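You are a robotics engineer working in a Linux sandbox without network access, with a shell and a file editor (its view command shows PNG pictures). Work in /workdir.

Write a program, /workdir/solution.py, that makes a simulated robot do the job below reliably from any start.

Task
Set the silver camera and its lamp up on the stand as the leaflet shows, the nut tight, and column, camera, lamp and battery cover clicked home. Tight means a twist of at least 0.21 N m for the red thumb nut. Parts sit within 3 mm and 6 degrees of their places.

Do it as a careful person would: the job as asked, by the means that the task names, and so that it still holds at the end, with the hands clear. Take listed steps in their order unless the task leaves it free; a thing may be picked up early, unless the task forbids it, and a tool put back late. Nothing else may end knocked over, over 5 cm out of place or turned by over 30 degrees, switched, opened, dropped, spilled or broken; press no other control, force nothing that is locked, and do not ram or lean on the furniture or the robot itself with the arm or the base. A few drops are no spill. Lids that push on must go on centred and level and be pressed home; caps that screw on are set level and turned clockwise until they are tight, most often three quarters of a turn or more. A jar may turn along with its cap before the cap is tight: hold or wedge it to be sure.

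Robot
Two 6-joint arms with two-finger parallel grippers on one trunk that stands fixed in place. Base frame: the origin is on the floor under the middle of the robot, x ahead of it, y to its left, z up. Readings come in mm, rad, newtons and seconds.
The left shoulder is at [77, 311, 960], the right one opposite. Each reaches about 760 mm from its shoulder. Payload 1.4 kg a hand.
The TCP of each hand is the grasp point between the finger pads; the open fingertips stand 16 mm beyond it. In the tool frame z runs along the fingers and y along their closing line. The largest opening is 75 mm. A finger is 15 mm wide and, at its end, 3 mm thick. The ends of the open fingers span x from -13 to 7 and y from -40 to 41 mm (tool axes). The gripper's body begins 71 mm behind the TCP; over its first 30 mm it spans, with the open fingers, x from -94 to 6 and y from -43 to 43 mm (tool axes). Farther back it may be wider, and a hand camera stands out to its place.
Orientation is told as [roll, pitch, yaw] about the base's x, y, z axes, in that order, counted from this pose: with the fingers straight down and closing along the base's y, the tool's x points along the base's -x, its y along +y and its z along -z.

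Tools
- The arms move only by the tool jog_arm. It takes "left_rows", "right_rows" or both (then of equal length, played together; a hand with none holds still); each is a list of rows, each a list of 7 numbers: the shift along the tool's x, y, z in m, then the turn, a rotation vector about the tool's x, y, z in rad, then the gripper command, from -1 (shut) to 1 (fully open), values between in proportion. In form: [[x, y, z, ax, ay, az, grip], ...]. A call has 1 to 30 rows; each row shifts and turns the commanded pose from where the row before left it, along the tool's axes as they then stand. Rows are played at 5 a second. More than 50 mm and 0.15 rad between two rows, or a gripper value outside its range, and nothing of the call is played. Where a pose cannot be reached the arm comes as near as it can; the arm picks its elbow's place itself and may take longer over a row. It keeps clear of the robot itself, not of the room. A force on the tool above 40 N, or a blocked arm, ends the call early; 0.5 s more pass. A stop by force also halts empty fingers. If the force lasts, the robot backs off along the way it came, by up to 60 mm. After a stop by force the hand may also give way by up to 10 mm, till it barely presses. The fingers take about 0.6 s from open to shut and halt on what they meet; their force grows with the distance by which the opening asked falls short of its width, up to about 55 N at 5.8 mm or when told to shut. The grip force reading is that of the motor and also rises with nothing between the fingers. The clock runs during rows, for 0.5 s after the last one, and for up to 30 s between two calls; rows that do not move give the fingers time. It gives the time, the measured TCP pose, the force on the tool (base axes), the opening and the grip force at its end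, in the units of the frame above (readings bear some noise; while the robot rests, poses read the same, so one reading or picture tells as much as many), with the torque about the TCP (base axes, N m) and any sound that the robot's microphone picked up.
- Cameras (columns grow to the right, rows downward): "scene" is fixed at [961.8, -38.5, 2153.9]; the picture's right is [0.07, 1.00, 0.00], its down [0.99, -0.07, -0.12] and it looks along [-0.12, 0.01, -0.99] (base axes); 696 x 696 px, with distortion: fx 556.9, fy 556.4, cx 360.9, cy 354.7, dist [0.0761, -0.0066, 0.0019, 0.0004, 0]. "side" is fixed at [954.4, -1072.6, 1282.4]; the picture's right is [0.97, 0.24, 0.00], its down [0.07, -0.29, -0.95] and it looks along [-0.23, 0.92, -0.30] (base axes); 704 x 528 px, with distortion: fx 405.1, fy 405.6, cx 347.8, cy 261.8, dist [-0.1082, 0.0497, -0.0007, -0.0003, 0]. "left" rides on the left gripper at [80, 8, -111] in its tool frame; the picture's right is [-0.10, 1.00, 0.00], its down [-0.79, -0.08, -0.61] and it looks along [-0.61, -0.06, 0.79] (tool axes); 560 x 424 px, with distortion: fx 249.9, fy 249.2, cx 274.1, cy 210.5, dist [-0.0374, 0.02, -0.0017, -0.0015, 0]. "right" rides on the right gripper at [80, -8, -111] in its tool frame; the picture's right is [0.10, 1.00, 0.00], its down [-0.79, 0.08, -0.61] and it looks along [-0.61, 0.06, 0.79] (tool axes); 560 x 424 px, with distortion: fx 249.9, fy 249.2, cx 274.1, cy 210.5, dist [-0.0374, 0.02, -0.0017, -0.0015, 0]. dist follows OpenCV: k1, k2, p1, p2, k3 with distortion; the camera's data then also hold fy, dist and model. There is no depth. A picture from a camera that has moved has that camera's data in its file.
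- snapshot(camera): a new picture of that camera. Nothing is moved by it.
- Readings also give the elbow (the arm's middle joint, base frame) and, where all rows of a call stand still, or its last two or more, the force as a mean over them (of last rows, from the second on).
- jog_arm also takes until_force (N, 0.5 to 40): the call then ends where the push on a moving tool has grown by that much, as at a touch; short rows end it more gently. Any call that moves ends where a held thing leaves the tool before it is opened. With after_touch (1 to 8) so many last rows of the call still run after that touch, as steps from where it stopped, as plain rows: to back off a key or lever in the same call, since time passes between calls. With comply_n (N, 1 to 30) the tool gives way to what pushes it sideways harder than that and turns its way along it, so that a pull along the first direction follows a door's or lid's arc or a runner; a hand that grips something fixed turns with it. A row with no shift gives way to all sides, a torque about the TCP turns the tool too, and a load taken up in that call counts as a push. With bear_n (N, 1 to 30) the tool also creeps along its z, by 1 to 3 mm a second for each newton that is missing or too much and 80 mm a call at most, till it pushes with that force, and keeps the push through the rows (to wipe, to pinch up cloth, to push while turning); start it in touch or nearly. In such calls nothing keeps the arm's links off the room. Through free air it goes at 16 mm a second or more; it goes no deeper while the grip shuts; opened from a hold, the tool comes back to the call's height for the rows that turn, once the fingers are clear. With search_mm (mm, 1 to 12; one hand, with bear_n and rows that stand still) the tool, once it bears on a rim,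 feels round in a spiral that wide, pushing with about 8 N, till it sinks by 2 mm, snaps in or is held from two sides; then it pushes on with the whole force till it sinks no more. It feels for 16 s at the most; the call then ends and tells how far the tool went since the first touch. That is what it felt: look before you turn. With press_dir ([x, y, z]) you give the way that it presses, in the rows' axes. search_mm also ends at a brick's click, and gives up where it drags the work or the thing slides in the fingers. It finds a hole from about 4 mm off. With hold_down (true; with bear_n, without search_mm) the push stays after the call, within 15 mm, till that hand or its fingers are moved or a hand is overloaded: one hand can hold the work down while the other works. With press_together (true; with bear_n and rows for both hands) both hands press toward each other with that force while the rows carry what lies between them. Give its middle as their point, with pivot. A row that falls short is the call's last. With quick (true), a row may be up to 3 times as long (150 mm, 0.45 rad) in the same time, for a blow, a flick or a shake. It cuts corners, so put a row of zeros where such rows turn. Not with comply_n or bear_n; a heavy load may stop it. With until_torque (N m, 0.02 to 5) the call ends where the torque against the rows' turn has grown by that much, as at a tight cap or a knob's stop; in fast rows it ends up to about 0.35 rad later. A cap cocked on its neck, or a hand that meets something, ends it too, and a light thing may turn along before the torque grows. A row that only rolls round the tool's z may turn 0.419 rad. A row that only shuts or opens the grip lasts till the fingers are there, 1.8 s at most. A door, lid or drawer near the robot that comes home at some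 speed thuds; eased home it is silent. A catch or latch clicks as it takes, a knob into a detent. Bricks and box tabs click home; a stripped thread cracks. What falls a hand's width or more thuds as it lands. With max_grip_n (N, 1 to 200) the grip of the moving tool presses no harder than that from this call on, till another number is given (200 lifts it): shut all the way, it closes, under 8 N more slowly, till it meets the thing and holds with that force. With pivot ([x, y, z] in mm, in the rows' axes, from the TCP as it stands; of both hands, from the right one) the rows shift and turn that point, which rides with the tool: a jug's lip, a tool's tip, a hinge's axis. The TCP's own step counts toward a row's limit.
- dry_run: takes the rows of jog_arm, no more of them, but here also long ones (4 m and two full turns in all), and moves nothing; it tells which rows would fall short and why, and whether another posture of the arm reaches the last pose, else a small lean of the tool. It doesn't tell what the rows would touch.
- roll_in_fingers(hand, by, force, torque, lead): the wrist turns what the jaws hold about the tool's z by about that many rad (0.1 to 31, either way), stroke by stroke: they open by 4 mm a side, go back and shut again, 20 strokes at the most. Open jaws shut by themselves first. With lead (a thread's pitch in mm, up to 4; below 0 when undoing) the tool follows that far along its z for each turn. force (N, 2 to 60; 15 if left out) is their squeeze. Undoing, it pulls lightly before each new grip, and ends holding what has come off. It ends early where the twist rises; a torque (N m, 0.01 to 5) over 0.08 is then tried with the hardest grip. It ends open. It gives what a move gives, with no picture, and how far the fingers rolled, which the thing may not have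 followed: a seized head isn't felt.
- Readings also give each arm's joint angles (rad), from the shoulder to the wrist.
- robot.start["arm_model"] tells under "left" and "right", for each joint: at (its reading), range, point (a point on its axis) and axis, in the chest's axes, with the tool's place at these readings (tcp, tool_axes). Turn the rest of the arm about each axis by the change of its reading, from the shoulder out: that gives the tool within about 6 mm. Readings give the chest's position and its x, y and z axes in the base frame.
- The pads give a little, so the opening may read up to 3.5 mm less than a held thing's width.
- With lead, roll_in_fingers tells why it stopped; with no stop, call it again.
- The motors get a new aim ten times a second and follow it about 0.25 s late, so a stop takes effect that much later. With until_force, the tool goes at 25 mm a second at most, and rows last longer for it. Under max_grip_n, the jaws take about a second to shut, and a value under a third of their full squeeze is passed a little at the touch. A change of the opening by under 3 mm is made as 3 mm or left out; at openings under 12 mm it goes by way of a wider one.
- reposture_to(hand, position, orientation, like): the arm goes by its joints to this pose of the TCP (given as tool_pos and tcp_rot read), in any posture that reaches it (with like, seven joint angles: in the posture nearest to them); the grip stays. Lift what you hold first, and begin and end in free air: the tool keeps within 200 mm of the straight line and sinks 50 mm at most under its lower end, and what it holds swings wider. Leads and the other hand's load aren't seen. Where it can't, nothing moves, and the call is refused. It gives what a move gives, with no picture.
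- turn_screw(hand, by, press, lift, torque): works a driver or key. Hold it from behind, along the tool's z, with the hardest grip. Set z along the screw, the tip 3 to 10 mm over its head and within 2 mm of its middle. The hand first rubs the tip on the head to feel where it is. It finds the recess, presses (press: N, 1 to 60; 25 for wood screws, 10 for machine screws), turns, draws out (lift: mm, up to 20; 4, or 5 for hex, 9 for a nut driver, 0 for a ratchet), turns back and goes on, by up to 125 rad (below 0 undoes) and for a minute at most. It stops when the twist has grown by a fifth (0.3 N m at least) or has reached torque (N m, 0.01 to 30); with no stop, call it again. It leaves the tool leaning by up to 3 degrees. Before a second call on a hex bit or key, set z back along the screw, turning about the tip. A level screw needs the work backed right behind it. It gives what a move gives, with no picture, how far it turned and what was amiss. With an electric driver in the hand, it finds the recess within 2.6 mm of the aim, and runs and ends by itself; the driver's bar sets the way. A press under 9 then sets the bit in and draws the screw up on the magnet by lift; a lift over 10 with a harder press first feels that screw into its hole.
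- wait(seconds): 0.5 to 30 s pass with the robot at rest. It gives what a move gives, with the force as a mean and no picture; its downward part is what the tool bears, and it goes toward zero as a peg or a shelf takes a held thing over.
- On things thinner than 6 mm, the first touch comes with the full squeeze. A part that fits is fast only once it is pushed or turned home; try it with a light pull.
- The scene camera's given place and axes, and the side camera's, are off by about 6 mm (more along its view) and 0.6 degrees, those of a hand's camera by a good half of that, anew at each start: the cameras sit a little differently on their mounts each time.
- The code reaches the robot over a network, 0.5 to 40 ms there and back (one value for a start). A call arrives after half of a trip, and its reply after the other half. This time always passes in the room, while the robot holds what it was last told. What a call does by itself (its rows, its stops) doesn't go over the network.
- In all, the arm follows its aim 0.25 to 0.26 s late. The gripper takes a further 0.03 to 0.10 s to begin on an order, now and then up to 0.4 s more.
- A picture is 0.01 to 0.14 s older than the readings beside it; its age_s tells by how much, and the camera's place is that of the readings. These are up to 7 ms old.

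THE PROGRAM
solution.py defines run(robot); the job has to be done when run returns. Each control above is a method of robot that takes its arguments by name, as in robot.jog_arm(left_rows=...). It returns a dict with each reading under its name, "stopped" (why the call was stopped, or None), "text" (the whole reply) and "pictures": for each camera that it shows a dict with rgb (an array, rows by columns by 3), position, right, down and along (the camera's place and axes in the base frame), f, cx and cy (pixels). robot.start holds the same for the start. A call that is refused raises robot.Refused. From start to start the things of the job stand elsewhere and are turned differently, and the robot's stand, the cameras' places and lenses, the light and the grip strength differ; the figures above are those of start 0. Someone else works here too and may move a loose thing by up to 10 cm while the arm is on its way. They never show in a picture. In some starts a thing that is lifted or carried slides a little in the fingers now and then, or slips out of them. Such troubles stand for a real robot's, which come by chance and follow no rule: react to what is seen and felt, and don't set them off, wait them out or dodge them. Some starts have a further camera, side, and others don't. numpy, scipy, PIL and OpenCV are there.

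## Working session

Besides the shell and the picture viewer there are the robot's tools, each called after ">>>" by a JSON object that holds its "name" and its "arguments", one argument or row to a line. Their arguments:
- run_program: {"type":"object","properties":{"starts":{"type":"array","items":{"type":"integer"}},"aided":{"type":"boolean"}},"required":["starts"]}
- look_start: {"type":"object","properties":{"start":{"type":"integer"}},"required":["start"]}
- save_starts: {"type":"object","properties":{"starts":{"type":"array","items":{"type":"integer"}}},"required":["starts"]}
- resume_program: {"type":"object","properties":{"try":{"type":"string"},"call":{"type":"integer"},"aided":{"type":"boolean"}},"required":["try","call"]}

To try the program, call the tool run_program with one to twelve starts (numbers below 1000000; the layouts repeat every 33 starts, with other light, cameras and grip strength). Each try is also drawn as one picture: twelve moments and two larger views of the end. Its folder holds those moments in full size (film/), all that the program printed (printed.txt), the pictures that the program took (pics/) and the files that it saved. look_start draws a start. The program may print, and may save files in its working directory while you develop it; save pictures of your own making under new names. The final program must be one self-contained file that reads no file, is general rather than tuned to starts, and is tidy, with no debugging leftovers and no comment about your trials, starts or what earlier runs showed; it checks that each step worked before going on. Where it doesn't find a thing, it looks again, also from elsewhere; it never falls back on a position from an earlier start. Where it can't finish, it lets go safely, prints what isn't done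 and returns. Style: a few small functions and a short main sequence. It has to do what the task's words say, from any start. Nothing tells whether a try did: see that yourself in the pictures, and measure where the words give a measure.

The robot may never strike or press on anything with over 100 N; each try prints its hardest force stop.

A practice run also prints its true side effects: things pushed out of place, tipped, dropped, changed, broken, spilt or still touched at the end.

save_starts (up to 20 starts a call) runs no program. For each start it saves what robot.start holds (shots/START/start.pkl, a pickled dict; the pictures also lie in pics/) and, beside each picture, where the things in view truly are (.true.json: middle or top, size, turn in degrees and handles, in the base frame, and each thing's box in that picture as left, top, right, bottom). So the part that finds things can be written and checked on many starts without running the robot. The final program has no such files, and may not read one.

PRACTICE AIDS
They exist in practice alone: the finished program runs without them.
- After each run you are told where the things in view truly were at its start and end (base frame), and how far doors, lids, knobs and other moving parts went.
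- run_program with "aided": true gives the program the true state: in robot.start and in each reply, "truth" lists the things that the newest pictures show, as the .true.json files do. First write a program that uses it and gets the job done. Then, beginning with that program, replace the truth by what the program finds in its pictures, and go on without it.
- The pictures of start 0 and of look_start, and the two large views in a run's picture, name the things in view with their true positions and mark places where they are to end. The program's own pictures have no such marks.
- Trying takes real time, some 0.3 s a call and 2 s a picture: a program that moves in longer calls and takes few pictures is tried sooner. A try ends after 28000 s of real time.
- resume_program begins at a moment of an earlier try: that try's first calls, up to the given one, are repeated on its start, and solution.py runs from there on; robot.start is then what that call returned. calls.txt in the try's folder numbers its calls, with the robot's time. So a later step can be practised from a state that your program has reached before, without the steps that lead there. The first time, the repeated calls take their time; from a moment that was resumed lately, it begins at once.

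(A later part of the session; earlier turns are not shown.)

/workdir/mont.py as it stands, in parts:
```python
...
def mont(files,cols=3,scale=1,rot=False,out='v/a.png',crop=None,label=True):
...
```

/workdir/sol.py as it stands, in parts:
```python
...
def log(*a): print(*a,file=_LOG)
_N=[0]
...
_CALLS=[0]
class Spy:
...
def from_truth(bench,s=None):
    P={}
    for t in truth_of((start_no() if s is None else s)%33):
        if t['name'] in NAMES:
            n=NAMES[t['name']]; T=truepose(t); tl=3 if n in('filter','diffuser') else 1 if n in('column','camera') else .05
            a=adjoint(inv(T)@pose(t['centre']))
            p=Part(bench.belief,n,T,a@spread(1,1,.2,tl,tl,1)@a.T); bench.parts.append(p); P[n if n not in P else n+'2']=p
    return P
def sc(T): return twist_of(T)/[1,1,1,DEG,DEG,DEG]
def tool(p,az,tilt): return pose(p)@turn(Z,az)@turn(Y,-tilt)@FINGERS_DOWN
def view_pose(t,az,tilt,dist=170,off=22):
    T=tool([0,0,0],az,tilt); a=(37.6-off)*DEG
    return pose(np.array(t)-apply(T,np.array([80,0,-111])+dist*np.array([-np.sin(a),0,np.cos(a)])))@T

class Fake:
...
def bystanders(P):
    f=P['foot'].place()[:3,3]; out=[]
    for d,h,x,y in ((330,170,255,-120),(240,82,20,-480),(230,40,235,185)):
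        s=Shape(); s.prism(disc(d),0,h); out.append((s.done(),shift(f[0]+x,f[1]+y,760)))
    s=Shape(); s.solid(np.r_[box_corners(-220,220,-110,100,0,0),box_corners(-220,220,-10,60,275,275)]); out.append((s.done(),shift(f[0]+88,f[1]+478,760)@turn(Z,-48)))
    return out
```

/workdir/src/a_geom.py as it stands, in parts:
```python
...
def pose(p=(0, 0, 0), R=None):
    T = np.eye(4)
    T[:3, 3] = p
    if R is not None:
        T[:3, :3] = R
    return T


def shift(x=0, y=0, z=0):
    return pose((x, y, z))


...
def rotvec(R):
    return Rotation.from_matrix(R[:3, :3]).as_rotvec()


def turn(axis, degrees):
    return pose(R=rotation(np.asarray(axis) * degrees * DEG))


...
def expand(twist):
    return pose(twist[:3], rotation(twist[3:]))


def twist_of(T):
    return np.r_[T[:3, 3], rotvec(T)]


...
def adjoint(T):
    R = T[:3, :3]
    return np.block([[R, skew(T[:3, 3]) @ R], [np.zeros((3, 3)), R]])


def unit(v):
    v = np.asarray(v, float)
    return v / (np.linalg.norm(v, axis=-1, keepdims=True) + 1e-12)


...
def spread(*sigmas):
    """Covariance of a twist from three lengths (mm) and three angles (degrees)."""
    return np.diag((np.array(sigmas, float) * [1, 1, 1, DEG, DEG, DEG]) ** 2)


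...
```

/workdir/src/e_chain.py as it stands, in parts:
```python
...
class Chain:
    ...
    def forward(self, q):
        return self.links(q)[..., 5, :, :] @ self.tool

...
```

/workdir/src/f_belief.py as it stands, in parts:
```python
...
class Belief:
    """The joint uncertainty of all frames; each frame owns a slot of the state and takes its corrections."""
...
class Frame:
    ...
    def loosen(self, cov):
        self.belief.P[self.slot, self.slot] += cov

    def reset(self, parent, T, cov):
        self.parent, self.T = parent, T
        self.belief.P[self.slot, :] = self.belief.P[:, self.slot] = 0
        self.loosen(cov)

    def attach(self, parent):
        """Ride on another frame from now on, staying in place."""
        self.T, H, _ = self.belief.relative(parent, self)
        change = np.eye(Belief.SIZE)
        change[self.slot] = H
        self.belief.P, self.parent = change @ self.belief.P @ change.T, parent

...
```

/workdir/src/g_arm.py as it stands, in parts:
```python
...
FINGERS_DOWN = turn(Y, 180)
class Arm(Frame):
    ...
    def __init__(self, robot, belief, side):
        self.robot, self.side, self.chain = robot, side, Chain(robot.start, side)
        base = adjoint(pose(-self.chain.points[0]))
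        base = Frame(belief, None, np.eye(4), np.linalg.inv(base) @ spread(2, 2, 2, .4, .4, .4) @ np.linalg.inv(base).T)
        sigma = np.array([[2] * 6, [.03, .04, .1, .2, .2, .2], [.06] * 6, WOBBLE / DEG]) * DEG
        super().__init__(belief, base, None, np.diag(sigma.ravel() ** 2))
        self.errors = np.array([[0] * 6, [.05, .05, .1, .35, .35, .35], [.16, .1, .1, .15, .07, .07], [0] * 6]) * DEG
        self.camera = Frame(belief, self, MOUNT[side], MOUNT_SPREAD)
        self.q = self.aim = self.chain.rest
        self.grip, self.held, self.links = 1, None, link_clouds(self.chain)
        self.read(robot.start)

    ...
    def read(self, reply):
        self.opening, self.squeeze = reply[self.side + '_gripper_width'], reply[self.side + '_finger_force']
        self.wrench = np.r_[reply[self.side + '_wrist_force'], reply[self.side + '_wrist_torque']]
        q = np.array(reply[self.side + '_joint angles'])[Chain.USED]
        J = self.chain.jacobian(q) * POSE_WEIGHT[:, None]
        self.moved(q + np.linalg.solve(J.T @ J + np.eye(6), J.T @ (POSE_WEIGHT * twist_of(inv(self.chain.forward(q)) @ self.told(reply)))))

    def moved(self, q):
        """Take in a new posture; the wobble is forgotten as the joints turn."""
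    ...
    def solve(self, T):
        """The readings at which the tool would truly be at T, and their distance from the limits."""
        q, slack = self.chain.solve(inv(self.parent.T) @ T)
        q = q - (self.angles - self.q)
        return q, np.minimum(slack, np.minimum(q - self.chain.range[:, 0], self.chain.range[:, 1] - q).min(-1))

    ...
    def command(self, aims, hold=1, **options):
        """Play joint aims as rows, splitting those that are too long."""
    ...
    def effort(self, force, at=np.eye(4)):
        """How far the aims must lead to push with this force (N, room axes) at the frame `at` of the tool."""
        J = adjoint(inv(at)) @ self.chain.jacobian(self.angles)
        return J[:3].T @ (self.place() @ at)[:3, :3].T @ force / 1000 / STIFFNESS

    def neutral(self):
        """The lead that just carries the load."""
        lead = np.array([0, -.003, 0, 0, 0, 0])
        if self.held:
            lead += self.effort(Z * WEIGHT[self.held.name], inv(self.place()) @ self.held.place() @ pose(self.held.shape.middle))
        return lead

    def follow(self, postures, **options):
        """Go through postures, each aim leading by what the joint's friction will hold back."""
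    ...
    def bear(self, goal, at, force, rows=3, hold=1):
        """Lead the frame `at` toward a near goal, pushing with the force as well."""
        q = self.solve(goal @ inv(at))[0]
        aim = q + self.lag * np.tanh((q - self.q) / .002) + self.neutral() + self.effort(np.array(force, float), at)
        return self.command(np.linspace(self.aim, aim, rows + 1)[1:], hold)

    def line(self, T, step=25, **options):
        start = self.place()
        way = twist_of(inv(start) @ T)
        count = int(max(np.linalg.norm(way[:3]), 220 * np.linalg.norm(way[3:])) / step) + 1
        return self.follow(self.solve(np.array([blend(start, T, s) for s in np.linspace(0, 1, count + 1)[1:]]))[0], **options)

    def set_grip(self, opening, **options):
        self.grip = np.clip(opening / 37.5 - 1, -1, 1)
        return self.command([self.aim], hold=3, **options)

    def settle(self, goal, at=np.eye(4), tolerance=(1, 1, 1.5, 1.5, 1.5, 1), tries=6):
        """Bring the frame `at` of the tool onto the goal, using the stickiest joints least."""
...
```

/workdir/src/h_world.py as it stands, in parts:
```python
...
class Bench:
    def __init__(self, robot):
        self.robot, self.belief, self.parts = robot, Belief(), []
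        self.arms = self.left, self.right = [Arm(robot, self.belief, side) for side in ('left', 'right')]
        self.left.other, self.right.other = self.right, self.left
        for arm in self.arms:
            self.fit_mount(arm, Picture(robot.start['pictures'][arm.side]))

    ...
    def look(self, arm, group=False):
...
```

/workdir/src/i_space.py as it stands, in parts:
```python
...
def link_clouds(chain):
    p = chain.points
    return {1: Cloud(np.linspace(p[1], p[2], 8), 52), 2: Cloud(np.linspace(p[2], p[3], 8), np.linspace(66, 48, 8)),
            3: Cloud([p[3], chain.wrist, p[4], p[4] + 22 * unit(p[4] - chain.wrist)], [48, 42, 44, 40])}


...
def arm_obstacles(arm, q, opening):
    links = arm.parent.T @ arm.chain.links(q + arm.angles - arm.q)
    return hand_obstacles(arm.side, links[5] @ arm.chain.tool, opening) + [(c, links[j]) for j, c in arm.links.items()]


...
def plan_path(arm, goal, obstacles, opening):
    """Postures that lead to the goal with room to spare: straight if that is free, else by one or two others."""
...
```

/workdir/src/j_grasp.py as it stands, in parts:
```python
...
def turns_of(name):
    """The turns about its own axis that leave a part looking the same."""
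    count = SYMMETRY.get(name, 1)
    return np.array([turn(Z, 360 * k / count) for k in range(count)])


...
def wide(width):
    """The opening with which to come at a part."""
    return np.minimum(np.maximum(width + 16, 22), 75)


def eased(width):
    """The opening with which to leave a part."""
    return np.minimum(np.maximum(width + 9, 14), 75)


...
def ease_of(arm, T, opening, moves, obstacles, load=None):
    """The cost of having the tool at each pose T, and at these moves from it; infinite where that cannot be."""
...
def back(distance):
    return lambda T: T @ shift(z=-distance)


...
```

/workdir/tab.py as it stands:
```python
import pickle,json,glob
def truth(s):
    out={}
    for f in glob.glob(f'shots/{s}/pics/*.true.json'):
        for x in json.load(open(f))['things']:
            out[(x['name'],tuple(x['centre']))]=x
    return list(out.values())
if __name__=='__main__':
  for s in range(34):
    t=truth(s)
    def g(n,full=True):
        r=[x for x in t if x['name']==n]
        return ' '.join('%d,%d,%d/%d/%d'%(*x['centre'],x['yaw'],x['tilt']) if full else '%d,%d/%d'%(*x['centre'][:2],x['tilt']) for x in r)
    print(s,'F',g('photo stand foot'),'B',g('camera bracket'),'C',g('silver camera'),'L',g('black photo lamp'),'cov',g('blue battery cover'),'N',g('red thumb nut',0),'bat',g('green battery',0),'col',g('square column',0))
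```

View /workdir/start0/pics/000_scene.png

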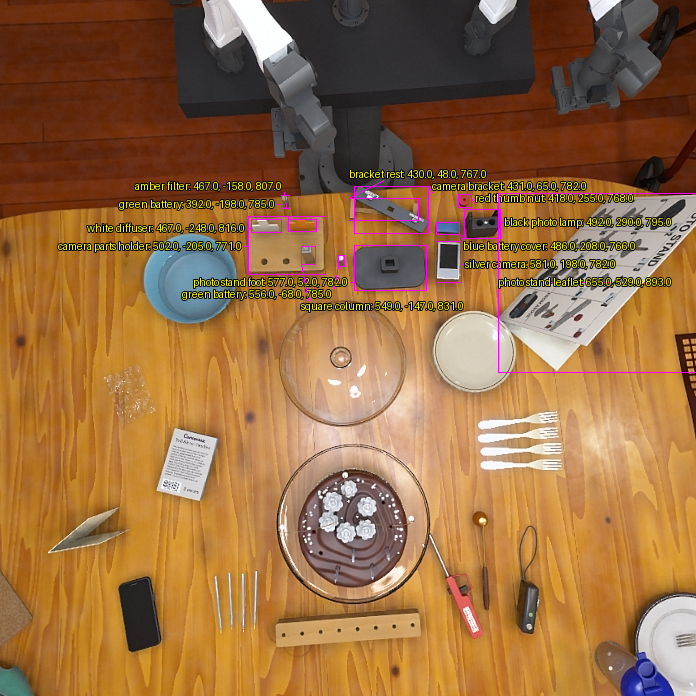

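View /workdir/start0/pics/000_side.png

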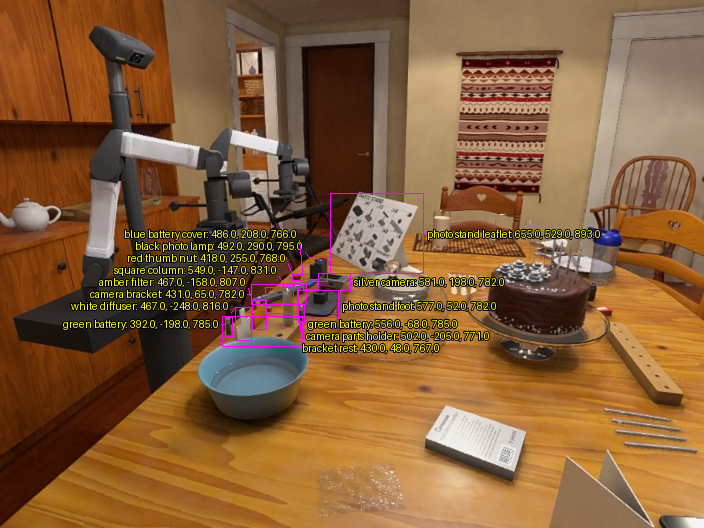

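```bash
cd /workdir && python3 tab.py; ls v runs | head -60
```

```text
0 F 577,52,782/-91/0 B 431,65,782/-122/0 C 581,198,782/173/90 L 492,290,795/-90/0 cov 486,208,766/82/0 N 418,255/0 bat 392,-198/0 556,-68/0 col 549,-147/0
1 F 527,48,782/-92/0 B 385,112,782/-90/0 C 532,220,782/7/90 L 431,281,795/-100/0 cov 348,414,766/-109/0 N 351,323/0 bat 557,-115/0 438,-43/0 col 452,-111/0
2 F 582,-101,782/-96/0 B 465,-43,779/90/14 C 579,78,782/-68/90 L 494,125,795/-90/0 cov 469,45,767/30/0 N 407,147/0 bat 407,-302/0 631,-340/0 col 555,-298/0
3 F 473,-109,782/-75/0 B 349,-84,782/-93/0 C 520,62,790/-90/0 L 418,98,784/52/90 cov 320,231,766/-85/0 N 298,138/0 bat 287,-112/0 521,-266/0 col 428,-268/0
4 F 555,42,782/-93/0 B 397,122,768/-87/0 C 612,229,782/124/90 L 514,255,784/-93/90 cov 412,404,766/-94/0 N 425,267/0 bat 449,-291/0 462,-27/0 col 533,-106/0
5 F 588,41,782/-96/0 B 430,60,782/-89/0 C 611,251,782/-179/90 L 506,244,784/74/90 cov 398,368,766/117/0 N 420,234/0 bat 423,-334/0 397,-174/0 col 548,-108/0
6 F 403,43,782/77/0 B 258,47,782/85/0 C 466,209,782/119/90 L 347,282,795/-87/0 cov 263,260,766/146/0 N 332,187/0 bat 484,-277/0 429,-232/0 col 372,-109/0
7 F 516,20,782/-102/0 B 362,30,777/-86/34 C 544,203,782/0/90 L 432,216,795/-117/0 cov 352,280,766/107/0 N 339,200/0 bat 369,-352/0 330,-126/0 col 499,-148/0
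8 F 511,58,782/-80/0 B 368,78,782/-94/0 C 537,244,790/-90/0 L 468,281,795/-97/0 cov 354,329,766/85/0 N 394,252/0 bat 582,-73/0 366,-298/0 col 486,-115/0
9 F 511,8,782/-78/0 B 380,-21,782/-85/0 C 524,180,782/89/90 L 446,231,795/-88/0 cov 366,191,766/-46/0 N 590,142/0 bat 457,-117/0 357,-185/0 col 516,-187/0
10 F 519,-92,782/-101/0 B 397,-103,782/-84/0 C 541,89,782/-152/90 L 442,140,795/-90/0 cov 351,249,766/65/0 N 448,57/0 bat 507,-217/0 504,-438/0 col 483,-282/0
11 F 533,-102,782/-93/0 B 397,-23,782/-107/0 C 566,97,790/-67/0 L 434,132,795/-95/0 cov 498,85,766/88/0 N 356,148/0 bat 580,-267/0 373,-195/0 col 484,-272/0
12 F 513,71,782/-86/0 B 376,99,782/-80/0 C 568,233,782/75/90 L 428,260,784/2/90 cov 359,359,766/90/0 N 500,250/0 bat 436,-293/0 530,-271/0 col 556,-99/0
13 F 439,112,782/-92/0 B 288,124,780/132/6 C 461,286,790/-69/0 L 279,283,795/-86/0 cov 248,408,766/-144/0 N 376,291/0 bat 479,-40/0 258,-122/0 col 399,-90/0
14 F 528,28,782/-90/0 B 389,54,782/-95/0 C 547,198,782/-176/90 L 442,290,795/-90/0 cov 358,252,766/-142/0 N 453,209/0 bat 560,-204/0 372,-318/0 col 486,-115/0
15 F 418,-65,782/-71/0 B 251,52,777/92/31 C 471,105,790/-98/0 L 336,100,784/-155/90 cov 244,248,766/-100/0 N 480,-287/0 bat 479,-192/0 244,-262/0 col 399,-280/0
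16 F 437,20,782/-85/0 B 276,-1,782/-87/0 C 463,193,790/-85/0 L 395,235,795/-93/0 cov 281,199,766/-115/0 N 365,145/0 bat 357,-127/0 320,-130/0 col 350,-200/0
17 F 502,100,782/-94/0 B 381,107,782/-91/0 C 545,278,782/56/90 L 379,332,795/-107/0 cov 349,434,766/-63/0 N 401,247/0 bat 338,-127/0 572,-132/0 col 486,-67/0
18 F 540,31,782/-93/0 B 381,63,778/-124/5 C 545,225,782/136/90 L 380,223,784/-6/90 cov 351,393,766/-81/0 N 338,296/0 bat 416,-297/0 329,-119/90 col 486,-115/0
19 F 505,39,782/-92/0 B 391,60,782/-90/0 C 519,232,782/76/90 L 420,228,784/167/90 cov 338,192,766/103/0 N 339,304/0 bat 546,-256/0 348,-78/0 col 486,-115/0
20 F 541,-84,782/-90/0 B 429,-98,782/-85/0 C 624,85,782/84/90 L 451,116,795/-81/0 cov 550,73,766/-114/0 N 405,36/0 bat 504,-441/0 584,-198/0 col 512,-254/0
21 F 529,49,782/-89/0 B 365,34,782/-115/0 C 559,186,782/-172/90 L 410,218,784/-93/90 cov 360,310,766/-114/0 N 339,190/0 bat 329,-147/0 546,-104/0 col 487,-138/0
22 F 403,-15,782/-98/0 B 278,28,782/-96/0 C 453,187,790/-82/0 L 263,186,795/-96/0 cov 251,292,766/-91/0 N 356,118/0 bat 246,-100/0 461,-183/0 col 372,-182/0
23 F 529,-6,782/-87/0 B 404,60,782/-95/0 C 575,207,790/-87/0 L 459,239,795/-90/0 cov 360,283,766/90/0 N 487,144/0 bat 438,-68/0 567,-242/0 col 459,-155/0
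24 F 492,-65,782/-87/0 B 339,-8,768/-95/0 C 538,103,782/-14/90 L 380,183,795/-94/0 cov 362,270,766/-111/0 N 585,-161/0 bat 362,-338/0 592,-212/0 col 507,-245/0
25 F 509,48,782/-80/0 B 364,98,782/-90/0 C 575,233,782/-89/90 L 481,205,784/10/90 cov 353,383,766/74/0 N 374,238/0 bat 358,-226/0 551,-75/0 col 501,-143/0
26 F 517,-10,782/-100/0 B 402,-19,782/-88/0 C 556,170,782/89/90 L 459,157,784/121/90 cov 366,174,766/-75/0 N 350,317/0 bat 348,-301/0 584,-293/0 col 474,-180/0
27 F 534,-15,782/-81/0 B 368,16,782/-93/0 C 532,168,782/1/90 L 435,233,795/-101/0 cov 354,363,766/96/0 N 358,192/0 bat 515,-343/0 592,-289/0 col 486,-165/0
28 F 480,-97,782/-90/0 B 365,-55,780/82/4 C 527,87,782/87/90 L 396,123,795/-92/0 cov 317,89,766/166/0 N 283,-81/0 bat 527,-232/0 398,-204/0 col 442,-282/0
29 F 542,-29,782/-91/0 B 441,-40,782/-90/0 C 634,150,790/-90/0 L 413,164,784/21/90 cov 521,142,766/89/0 N 441,95/0 bat 386,-214/0 616,-226/0 col 546,-238/0
30 F 522,14,782/-93/0 B 379,3,782/-82/0 C 568,188,790/-86/0 L 425,237,795/-87/0 cov 337,175,766/-94/0 N 392,157/0 bat 547,-333/0 536,-123/0 col 461,-159/0
31 F 522,-12,782/-102/0 B 382,40,782/-104/0 C 584,171,790/-85/0 L 459,234,795/-75/0 cov 386,198,766/71/0 N 492,147/0 bat 350,-327/0 565,-343/0 col 486,-165/0
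32 F 506,-58,782/-91/0 B 391,-40,782/-90/0 C 559,120,782/74/90 L 457,150,784/-172/90 cov 368,235,766/-111/0 N 378,121/0 bat 590,-81/0 356,-176/0 col 544,-234/0
33 F 577,52,782/-91/0 B 431,65,782/-122/0 C 581,198,782/173/90 L 492,290,795/-90/0 cov 486,208,766/82/0 N 418,255/0 bat 392,-198/0 556,-68/0 col 549,-147/0
runs:
003_start3
004_start0
005_start0
006_start0
007_start1
008_start0
009_start1
009_start3
009_start5
010_start3
011_start3
012_start3
013_start3
014_start3
015_start3
016_start3
017_start0
017_start1
017_start5
018_start3

v:
a.png
```

```bash
cd /workdir && export OPENBLAS_NUM_THREADS=1 && head -12 runs/018_start3/calls.txt | cut -c1-160; tail -2 runs/018_start3/calls.txt | cut -c1-160; grep -c . runs/018_start3/calls.txt; tail -3 runs/018_start3/log.txt | cut -c1-200; grep 'pic o' runs/018_start3/log.txt | head -3
python3 - <<'E'
from sol import *
B=Bench(Fake(0)); c=B.left.chain
print(c.range.T, c.rest); print(c.points); print(c.axes); print(c.tool, c.wrist)
T=np.array([tool([400,100,900],a,20) for a in np.linspace(0,360,20000)]); t=time.time(); B.left.solve(T); print(time.time()-t)
print([k for k in B.robot.start.keys()])
E
```

```text
1 3.6 s jog_arm
2 5.2 s jog_arm
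3 7.9 s jog_arm
4 7.9 s snapshot
5 11.3 s jog_arm
6 11.3 s snapshot
7 13.8 s jog_arm
8 15.5 s jog_arm
9 16.5 s jog_arm
10 16.5 s snapshot
11 18.6 s jog_arm
12 20.3 s jog_arm
140 159.9 s snapshot
141 162.1 s jog_arm
141
   fit column True q 0.65 n 193 s 0.7 [ 0.13 -0.01  0.01 -0.02 -0.02  0.  ]
  pic o019 call 140
REL seen [-13.31   0.66  -0.06   3.32   4.87   1.19] F [5.3 0.4 5.4]
  pic o001 call 4
  pic o002 call 6
  pic o003 call 10
[[-2.58 -1.54  0.03 -1.54  0.03 -2.06]
 [ 3.02  2.06  3.05  1.54  3.11  2.06]] [-0.58  0.1   1.74  1.32  1.58 -0.57]
[[  60.   300.1  919.2]
 [  76.7  311.1  960.1]
 [  97.8  324.9 1222.9]
 [ 308.6  463.4 1215.7]
 [ 340.5  484.4 1141.1]
 [ 306.8  462.8 1106.5]]
[[ 0.    0.   -1.  ]
 [-0.55  0.84  0.  ]
 [-0.55  0.84  0.  ]
 [-0.55  0.84  0.  ]
 [ 0.84  0.55 -0.02]
 [ 0.02 -0.    1.  ]]
[[ -1.    -0.01  -0.02 260.2 ]
 [ -0.01   1.     0.   462.2 ]
 [  0.02   0.    -1.   976.4 ]
 [  0.     0.     0.     1.  ]] [ 307.53  462.74 1141.75]
0.03247380256652832
['stopped', 'text', 'time_s', 'left_tool_pos', 'left_tcp_rot', 'left_wrist_force', 'left_wrist_torque', 'left_gripper_width', 'left_finger_force', 'left_joint angles', 'left_elbow', 'right_tool_pos', 'right_tcp_rot', 'right_wrist_force', 'right_wrist_torque', 'right_gripper_width', 'right_finger_force', 'right_joint angles', 'right_elbow', 'chest position', 'chest axes', 'pictures', 'arm_model']
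```

```bash
cd /workdir && cat > src/k_moves.py <<'E'
# ---------------------------------------------------------------- moving about

class Trouble(Exception):
    """A step did not work as it should."""


def require(condition, what):
    if not condition:
        raise Trouble(what)


def obstacles(bench, *but):
    """Everything that stands in the way, the arms apart."""
    return FURNITURE + bench.scenery + [(p.shape, p.place()) for p in bench.parts if p not in but]


def body(arm):
    return arm_obstacles(arm, arm.q, arm.opening)


def go(bench, arm, q):
    """Move through free air to a posture; the other arm makes room if it must and can."""
    path = plan_path(arm, q, obstacles(bench, arm.held) + body(arm.other), arm.opening)
    if path is None and not arm.other.held and not arm.other.parked:
        park(bench, arm.other)
        path = plan_path(arm, q, obstacles(bench, arm.held) + body(arm.other), arm.opening)
    require(path is not None, 'no free way for the %s arm' % arm.side)
    arm.parked = False
    slow = np.minimum(np.arange(len(path)), np.arange(len(path))[::-1]) < 3
    reply = arm.follow(path[slow | (np.arange(len(path)) % 3 == 0)], hold=2)
    require(not reply['stopped'], 'the %s arm was stopped' % arm.side)


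def park(bench, arm):
    if not arm.parked:
        arm.parked, side = True, np.sign(arm.chain.points[0, 1])
        go(bench, arm, arm.solve(shift(270, 350 * side, 1050) @ turn(Y, -20) @ FINGERS_DOWN)[0])
        arm.parked = True


def settle_in_fingers(arm, part, hold):
    """The pads have centred and squared the part; it rides on the hand from now on."""
    slip = twist_of(inv(part.place() @ hold) @ arm.place()) * [1, 0, 1, 0, 1, 0]
    T = inv(hold @ expand(slip))
    part.reset(arm, T, in_part(T, spread(1.2, .4, 1.2, 1, 2.5, 1)))
    arm.held = part


def in_part(T, cov):
    return adjoint(inv(T)) @ cov @ adjoint(inv(T)).T


def grip(bench, arm, part, hold, width):
    """Come at a part along the fingers and close them on it."""
    def target(short=0):
        return part.place() @ hold @ shift(z=-short)

    arm.set_grip(wide(width))
    go(bench, arm, arm.solve(target(45))[0])
    require(bench.look(arm, True).get(part), 'the %s is not where it was' % part.name)
    arm.line(target(22), step=12)
    arm.settle(target(22), tolerance=(2.5, 1.5, 4, 3, 3, 3), tries=2)
    bench.look(arm)
    arm.line(target(), step=8)
    arm.settle(target(), tolerance=(1.5, 1, 1.5, 2.5, 2.5, 2.5), tries=3)
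    log('   at grip', sc(inv(target()) @ arm.place()), arm.wrench[:3])
    arm.set_grip(0)
    log('   gripped', part.name, arm.opening, arm.squeeze, arm.wrench[:3])
    require(abs(arm.opening + 1 - width) < 3.5, 'the fingers missed the %s' % part.name)
    settle_in_fingers(arm, part, hold)
    arm.width = width


def lift(bench, arm, height):
    part = arm.held
    arm.line(shift(z=height) @ arm.place(), step=5, hold=2)
    require(bench.look(arm).get(part), 'the %s is not in the fingers' % part.name)


def let_go(bench, arm, base):
    """Open the fingers a little and draw them back; the part stays on the base."""
    part, arm.held = arm.held, None
    part.attach(base)
    arm.command([arm.q + arm.neutral()], hold=1)
    arm.set_grip(eased(arm.width))
    arm.line(arm.place() @ shift(z=-40), step=10, hold=2)
E
cat > src/m_fit.py <<'E'
# ---------------------------------------------------------------- putting parts in their places

class Seat:
    """Where a part belongs on its base; it slides `depth` mm from first touch to home."""

    def __init__(self, part, base, T, depth):
        self.part, self.base, self.T, self.depth = part, base, T, depth

    def place(self, height=0):
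        return self.base.place() @ self.T @ shift(z=height)

    def error(self):
        """The part's offset from home (mm and rad), in the seat's axes."""
        return twist_of(inv(self.place()) @ self.part.place())


def guide_in(bench, arm, seat):
    """Lower the held part onto its seat and nudge it toward the middle until it sinks in."""
    part, mouth = seat.part, seat.depth
    for attempt in range(4):
        arm.line(seat.place(mouth + 4) @ inv(part.T), step=6)
        arm.settle(seat.place(mouth + 4), part.T)
        bench.look(arm)
        arm.settle(seat.place(mouth + 4), part.T)
        log('  hover', seat.error() / [1, 1, 1, DEG, DEG, DEG])
        arm.bear(seat.place(mouth - 1), part.T, -Z)
        for k, side_force in enumerate((0, 1.5, 2, 0, 2, 2.5)):
            error = seat.error()
            log('  feel', k, error / [1, 1, 1, DEG, DEG, DEG], arm.wrench[:3])
            if error[2] < mouth - 3:
                return
            if k == 3:
                bench.look(arm)
                error = seat.error()
            if np.hypot(*error[:2]) > 4:
                break
            push = unit(np.r_[-error[:2], 0]) * side_force - 4 * Z
            goal = seat.place(error[2] - 2) @ pose(np.r_[error[:2], 0] * (k == 0))
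            arm.bear(goal, part.T, seat.place()[:3, :3] @ push, rows=2)
    raise Trouble('the %s does not go in' % part.name)
E
python3 - <<'E'
import re
s=open('/workdir/src/h_world.py').read()
s=s.replace("self.robot, self.belief, self.parts = robot, Belief(), []","self.robot, self.belief, self.parts, self.scenery = robot, Belief(), [], []")
open('/workdir/src/h_world.py','w').write(s)
s=open('/workdir/src/g_arm.py').read()
s=s.replace("self.grip, self.held, self.links = 1, None, link_clouds(self.chain)","self.grip, self.held, self.parked, self.links = 1, None, False, link_clouds(self.chain)")
open('/workdir/src/g_arm.py','w').write(s)
E
cat >> sol.py <<'E'

def save(B,label,*extra):
    os.makedirs('/workdir/ck',exist_ok=True); r=B.robot
    for o in (B,*B.arms): o.robot=None
    name=os.getcwd().split('/')[-1][:3]+'_'+label
    pickle.dump((B,extra,_CALLS[0],_N[0]),open(f'/workdir/ck/{name}.pkl','wb')); log('CHECKPOINT',name,'call',_CALLS[0])
    for o in (B,*B.arms): o.robot=r
def load(robot,name):
    B,extra,_CALLS[0],_N[0]=pickle.load(open(f'/workdir/ck/{name}.pkl','rb'))
    for o in (B,*B.arms): o.robot=robot
    for p in B.parts: p.shape=SHAPES[p.name]
    return (B,*extra)
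def direct(B,p,goal,depth,arms=None,low=0,only=None):
    g=GRASPS(p.name); obs=obstacles(B,p); S=turns_of(p.name); best=(np.inf,)
    for a in arms or B.arms:
        pk=ease_of(a,(p.place()@S[:,None]@g.T).reshape(-1,4,4),np.tile(wide(g.width),len(S)),[back(0),back(45),up(35)],obs).reshape(len(S),-1)
        pl=ease_of(a,(goal@S[:,None]@g.T).reshape(-1,4,4),np.tile(eased(g.width),len(S)),[up(low),lambda T:up(low)(back(40)(T)),up(depth+20)],obs).reshape(len(S),-1)
        tot=pk.min(0)+pl.min(0)+g.cost+(0 if only is None else np.where(only(g),0,np.inf)); i=tot.argmin()
        if tot[i]<best[0]: s1,s2=S[pk[:,i].argmin()],S[pl[:,i].argmin()]; best=(tot[i],a,s1@g.T[i],g.width[i],s2@inv(s1))
    log('DIRECT',p.name,best[0],best[1].side,best[2][:3,3],best[2][:3,2],best[3]); return best[1:]
E
cat > solution.py <<'E'
import sys; sys.path.insert(0,'/workdir')
from sol import *
def run(robot):
    robot=Spy(robot); B=Bench(robot); P=from_truth(B); R=B.right; L=B.left; B.scenery=bystanders(P)
    col=P['column']; foot=P['foot']
    if foot.T[0,1]<0: foot.T=foot.T@turn(Z,180)
    park(B,L); park(B,R)
    go(B,R,R.solve(view_pose(foot.place()[:3,3]+[-30,-60,40],30,25,260))[0]); B.look(R,True)
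    seat=Seat(col,foot,shift(z=15),30)
    arm,hold,width,sym=direct(B,col,seat.place(),30); seat.T=seat.T@sym
    grip(B,arm,col,hold,width); lift(B,arm,35)
    go(B,arm,arm.solve(seat.place(seat.depth+20)@inv(col.T))[0]); B.look(arm)
    guide_in(B,arm,seat)
    save(B,'colin',P,seat,arm)
    for f in (3,3,3,3,3,3,5,7,9,12,15,18,22,26,30):
        e=seat.error(); r=arm.bear(seat.place(e[2]-4),col.T,-Z*f,rows=2)
        log('push',f,seat.error()/[1,1,1,DEG,DEG,DEG],arm.wrench[:3],[(k,r[k]) for k in r if 'sound' in k or 'hear' in k])
        if 'click' in r['text']: log(r['text']); break
    B.look(arm); log(seat.error()/[1,1,1,DEG,DEG,DEG])
    let_go(B,arm,foot); col.loosen(spread(.5,.5,.5,1,1,1)); B.look(arm); log(seat.error()/[1,1,1,DEG,DEG,DEG])
    save(B,'col',P)
E
```

```text
(no output)
```

>>> {"name": "run_program", "arguments": {
  "starts": [8]
}}

```text
start 8: the program ran to its end; ended at 69 s after 43 calls; force stops 0; side effects: none; picture: runs/019_start8/film.png
truly, at the start (base frame, mm): photo stand foot middle [511.0, 58.0, 782.0], turned -80.0 degrees; camera bracket middle [368.0, 78.0, 782.0], turned -94.0 degrees; green battery middle [582.0, -73.0, 785.0], turned 56.0 degrees; green battery middle [366.0, -298.0, 785.0], turned -147.0 degrees; amber filter middle [405.0, -130.0, 807.0], turned -90.0 degrees; white diffuser middle [408.0, -220.0, 816.0], turned -90.0 degrees; square column middle [486.0, -115.0, 831.0], turned -90.0 degrees; red thumb nut middle [394.0, 252.0, 768.0], turned 117.0 degrees; silver camera middle [537.0, 244.0, 790.0], turned -90.0 degrees; black photo lamp middle [468.0, 281.0, 795.0], turned -97.0 degrees; blue battery cover middle [354.0, 329.0, 766.0], turned 85.0 degrees; bracket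 rest middle [368.0, 78.0, 767.0], turned -94.0 degrees; blue washing bowl middle [540.0, -430.0, 801.0], turned 0.0 degrees; camera parts holder middle [441.0, -175.0, 771.0], turned -90.0 degrees; photo stand leaflet middle [605.0, 528.0, 893.0], turned -48.0 degrees
truly, at the end (base frame, mm): photo stand foot middle [482.0, 43.0, 782.0], turned -78.0 degrees; camera bracket middle [368.0, 78.0, 782.0], turned -94.0 degrees; green battery middle [582.0, -73.0, 785.0], turned 56.0 degrees; green battery middle [366.0, -298.0, 785.0], turned -147.0 degrees; amber filter middle [405.0, -130.0, 807.0], turned -90.0 degrees; white diffuser middle [408.0, -220.0, 816.0], turned -90.0 degrees; square column middle [482.0, 43.0, 837.0], turned -78.0 degrees; red thumb nut middle [394.0, 252.0, 768.0], turned 117.0 degrees; silver camera middle [537.0, 244.0, 790.0], turned -90.0 degrees; black photo lamp middle [468.0, 281.0, 795.0], turned -97.0 degrees; blue battery cover middle [354.0, 329.0, 766.0], turned 85.0 degrees; bracket rest middle [368.0, 78.0, 767.0], turned -94.0 degrees; camera parts holder middle [441.0, -175.0, 771.0], turned -90.0 degrees; glass cake dome middle [770.0, -80.0, 862.0], turned 0.0 degrees; side plate middle [760.0, 240.0, 789.0], turned -25.0 degrees; side plate middle [760.0, 240.0, 782.0], turned 2.0 degrees
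```

```bash
cd /workdir && cut -c1-220 runs/019_start8/log.txt | grep -v 'fit \|pic o'
```

```text
   group foot q 0.62 n 1271 s 1.9 [  7.13 -17.82 -17.23  -3.31  -1.18   2.12]
DIRECT column 0.14294694071433497 right [-0.   -7.31 64.52] [ 0.    0.61 -0.79] 22
   group foot q 0.62 n 1148 s 2.0 [ 0.27  2.22  2.07  0.62 -0.07 -0.04]
     settled 1 [-0.33  0.89  0.04  0.28 -0.34 -0.25]
     settled 1 [ 0.89 -0.38 -0.13  0.31 -0.1  -0.04]
   at grip [-0.89  0.38  0.13 -0.31  0.1   0.04] [-2.8 -0.2 -0.5]
   gripped column 21.4 53.8 [-2.2 -1.4 -0.4]
     settled 1 [ 0.37  0.74  1.4   0.03  0.04 -0.09]
     settled 2 [ 0.2  -0.83 -0.22  0.15  0.06 -0.33]
  hover [-0.21  0.83 34.22 -0.15 -0.06  0.33]
  feel 0 [ 0.2  -0.31 26.78 -0.07 -0.04  0.15] [ 5.6  5.6 -0.8]
CHECKPOINT 019_colin call 23
push 3 [-0.44 -0.48 14.2   0.03 -0.02 -0.03] [0.  0.3 1.8] []
push 3 [ 0.89  0.21  0.86 -0.23 -0.01 -0.26] [0.9 0.8 1.7] []
push 3 [-0.13  0.2   0.78 -0.05 -0.12  0.15] [2.  2.2 5.8] []
push 3 [ 0.    0.27  0.59  0.22 -0.11  0.29] [-0.6  0.7  9.1] []
push 3 [ 0.16  0.46  0.4   0.24 -0.16  0.22] [-4.6 -3.6  6.9] []
push 3 [-0.07  0.38  0.56  0.28 -0.16  0.24] [-1.5 -1.5  7.5] []
push 5 [ 0.55  0.72  0.68  0.25 -0.09  0.16] [-2.3 -1.3  9.2] []
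push 7 [-0.25  0.61  0.96  0.3  -0.06  0.26] [-3.5 -1.7  9.4] []
push 9 [ 0.31  1.23  0.87  0.37 -0.06  0.15] [-4.6 -2.5 11.3] []
push 12 [-1.42  1.79  1.65  0.52  0.03  0.25] [-4.  -3.3 14.5] []
  [34] jog_arm None ['heard: snap']
push 15 [-0.19  1.84  1.95  0.4  -0.05  0.03] [-2.3 -0.8 18.6] [('heard', 'snap')]
  [35] jog_arm stopped in row 3 (right hand): the arm was blocked; the commanded pose is now the measured one ['stops so far: 1', 'stopped in row 3 (right hand): the arm was blocked; the commanded pose is now the measure
STOP stopped in row 3 (right hand): the arm was blocked; the commanded pose is now the measured one time_s: 58.2
left_tool_pos: [268.5, 350.9, 1053.7]
left_tcp_rot: [0.005, -0.368, 0.0]
left_wrist_force: [0.0, -0.7, 0.3]
left_wrist_torque: [-0.04, 0.01, 0.01]
left_gripper_width: 74.9
left_finger_force: 0.1
left_joint angles: [-0.258, -0.337, 0.0, 1.805, 1.314, 1.484, -0.241]
left_elbow: [-5.1, 283
push 18 [-3.19  7.29  8.99  1.77  0.61 -0.03] [0.1 1.1 2.9] []
  [36] jog_arm None ['stops so far: 1']
push 22 [-3.76  7.1  10.34  1.43  0.49 -0.23] [-2.7 -3.9 -1. ] []
  [37] jog_arm None ['stops so far: 1']
push 26 [-2.59  6.19  8.44  1.28  0.51 -0.23] [10.   8.8  1.7] []
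  [38] jog_arm stopped in row 3 (right hand): the arm was blocked; the commanded pose is now the measured one ['stops so far: 2', 'stopped in row 3 (right hand): the arm was blocked; the commanded pose is now the measure
STOP stopped in row 3 (right hand): the arm was blocked; the commanded pose is now the measured one time_s: 62.1
left_tool_pos: [268.5, 350.9, 1053.7]
left_tcp_rot: [0.005, -0.368, 0.0]
left_wrist_force: [0.8, -0.1, -0.5]
left_wrist_torque: [-0.01, -0.02, 0.0]
left_gripper_width: 74.9
left_finger_force: 0.2
left_joint angles: [-0.258, -0.337, 0.0, 1.805, 1.314, 1.484, -0.241]
left_elbow: [-5.1, 28
push 30 [-4.62 10.88 14.29  1.58  0.74 -0.7 ] [-0.7  0.3  1.5] []
[ 0.44 -1.89 -1.28 -0.82 -0.58 -0.3 ]
  [40] jog_arm stopped in row 7 (right hand): the arm was blocked; the commanded pose is now the measured one ['stops so far: 3', 'stopped in row 7 (right hand): the arm was blocked; the commanded pose is now the measure
STOP stopped in row 7 (right hand): the arm was blocked; the commanded pose is now the measured one time_s: 64.8
left_tool_pos: [268.5, 350.9, 1053.7]
left_tcp_rot: [0.005, -0.368, 0.0]
left_wrist_force: [-0.8, -0.3, -0.6]
left_wrist_torque: [0.02, -0.03, 0.0]
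left_gripper_width: 74.9
left_finger_force: 0.1
left_joint angles: [-0.258, -0.337, 0.0, 1.805, 1.314, 1.484, -0.241]
left_elbow: [-5.1, 28
  [41] jog_arm None ['stops so far: 3']
  [42] jog_arm None ['stops so far: 3']
[ 0.41 -1.9  -1.2  -0.97 -0.59 -0.3 ]
CHECKPOINT 019_col call 43
```

```bash
cd /workdir && export OPENBLAS_NUM_THREADS=1 && python3 - <<'E'
from sol import *
B,P,seat,arm=load(None,'019_colin')
q=arm.solve(seat.place()@inv(P['column'].T))[0]; arm.moved(q)
for f in (12,15,18):
    e=arm.effort(-Z*f,P['column'].T); d=inv(arm.chain.forward(q))@arm.chain.forward(q+e+arm.lag*np.sign(e)); print(f,e,sc(d),np.linalg.norm(d[:3,3]),np.linalg.norm(rotvec(d)))
E
sed -n 30,43p runs/019_start8/calls.txt; cat runs/019_start8/printed.txt | head
```

```text
12 [ 0.    0.08  0.05  0.12 -0.04 -0.  ] [109.08 -25.96  31.87   4.58  17.52  -6.2 ] 116.56572692726193 0.3340481622798141
15 [ 0.    0.1   0.06  0.15 -0.05 -0.  ] [129.06 -32.77  33.92   5.59  20.99  -7.11] 137.41224089958615 0.39898511214940713
18 [ 0.    0.13  0.08  0.18 -0.06 -0.  ] [148.69 -39.79  34.9    6.62  24.47  -7.99] 157.82582183643424 0.46393664785695327
30 52.1 s jog_arm
31 53.2 s jog_arm
32 54.3 s jog_arm
33 55.4 s jog_arm
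34 56.6 s jog_arm
35 58.2 s jog_arm
36 59.3 s jog_arm
37 60.5 s jog_arm
38 62.1 s jog_arm
39 62.1 s snapshot
40 64.8 s jog_arm
41 66.6 s jog_arm
42 68.5 s jog_arm
43 68.5 s snapshot
```

View /workdir/runs/019_start8/film.png

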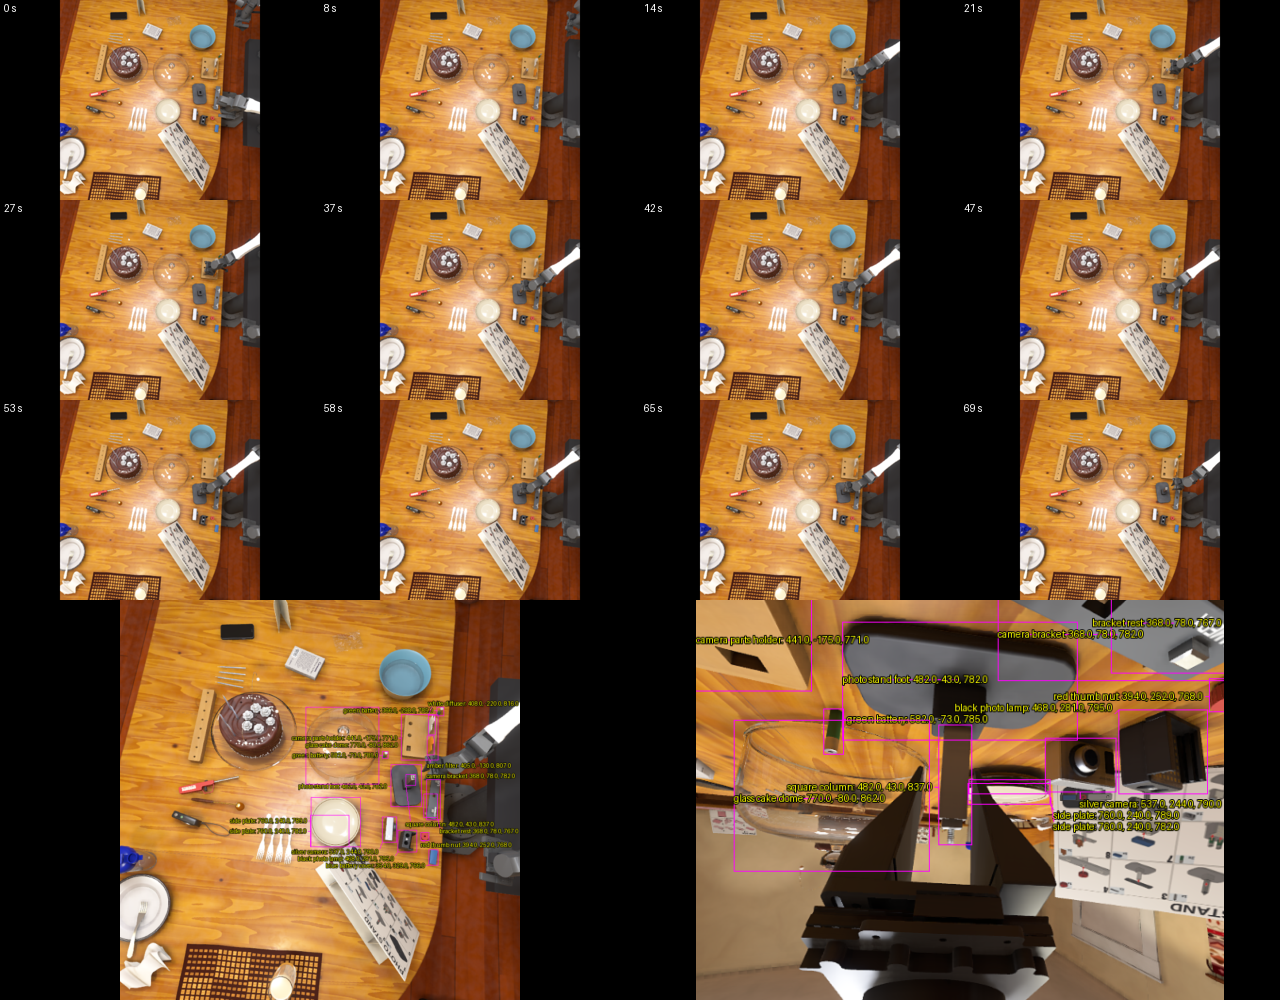

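```bash
cd /workdir && ls runs/019_start8/pics | head -20; python3 -c "
from mont import *
import glob
f=sorted(glob.glob('runs/019_start8/pics/*right.png'))
g=sorted(glob.glob('runs/009_start5/pics/*.png'))
print(len(g))
mont([f[1]]+g[4:44:8],3,0.8,True)"
```

```text
000_left.json
000_left.png
000_right.json
000_right.png
000_scene.json
000_scene.png
000_side.json
000_side.png
006_right.json
006_right.png
010_right.json
010_right.png
013_right.json
013_right.png
019_right.json
019_right.png
022_right.json
022_right.png
025_right.json
025_right.png
62
```

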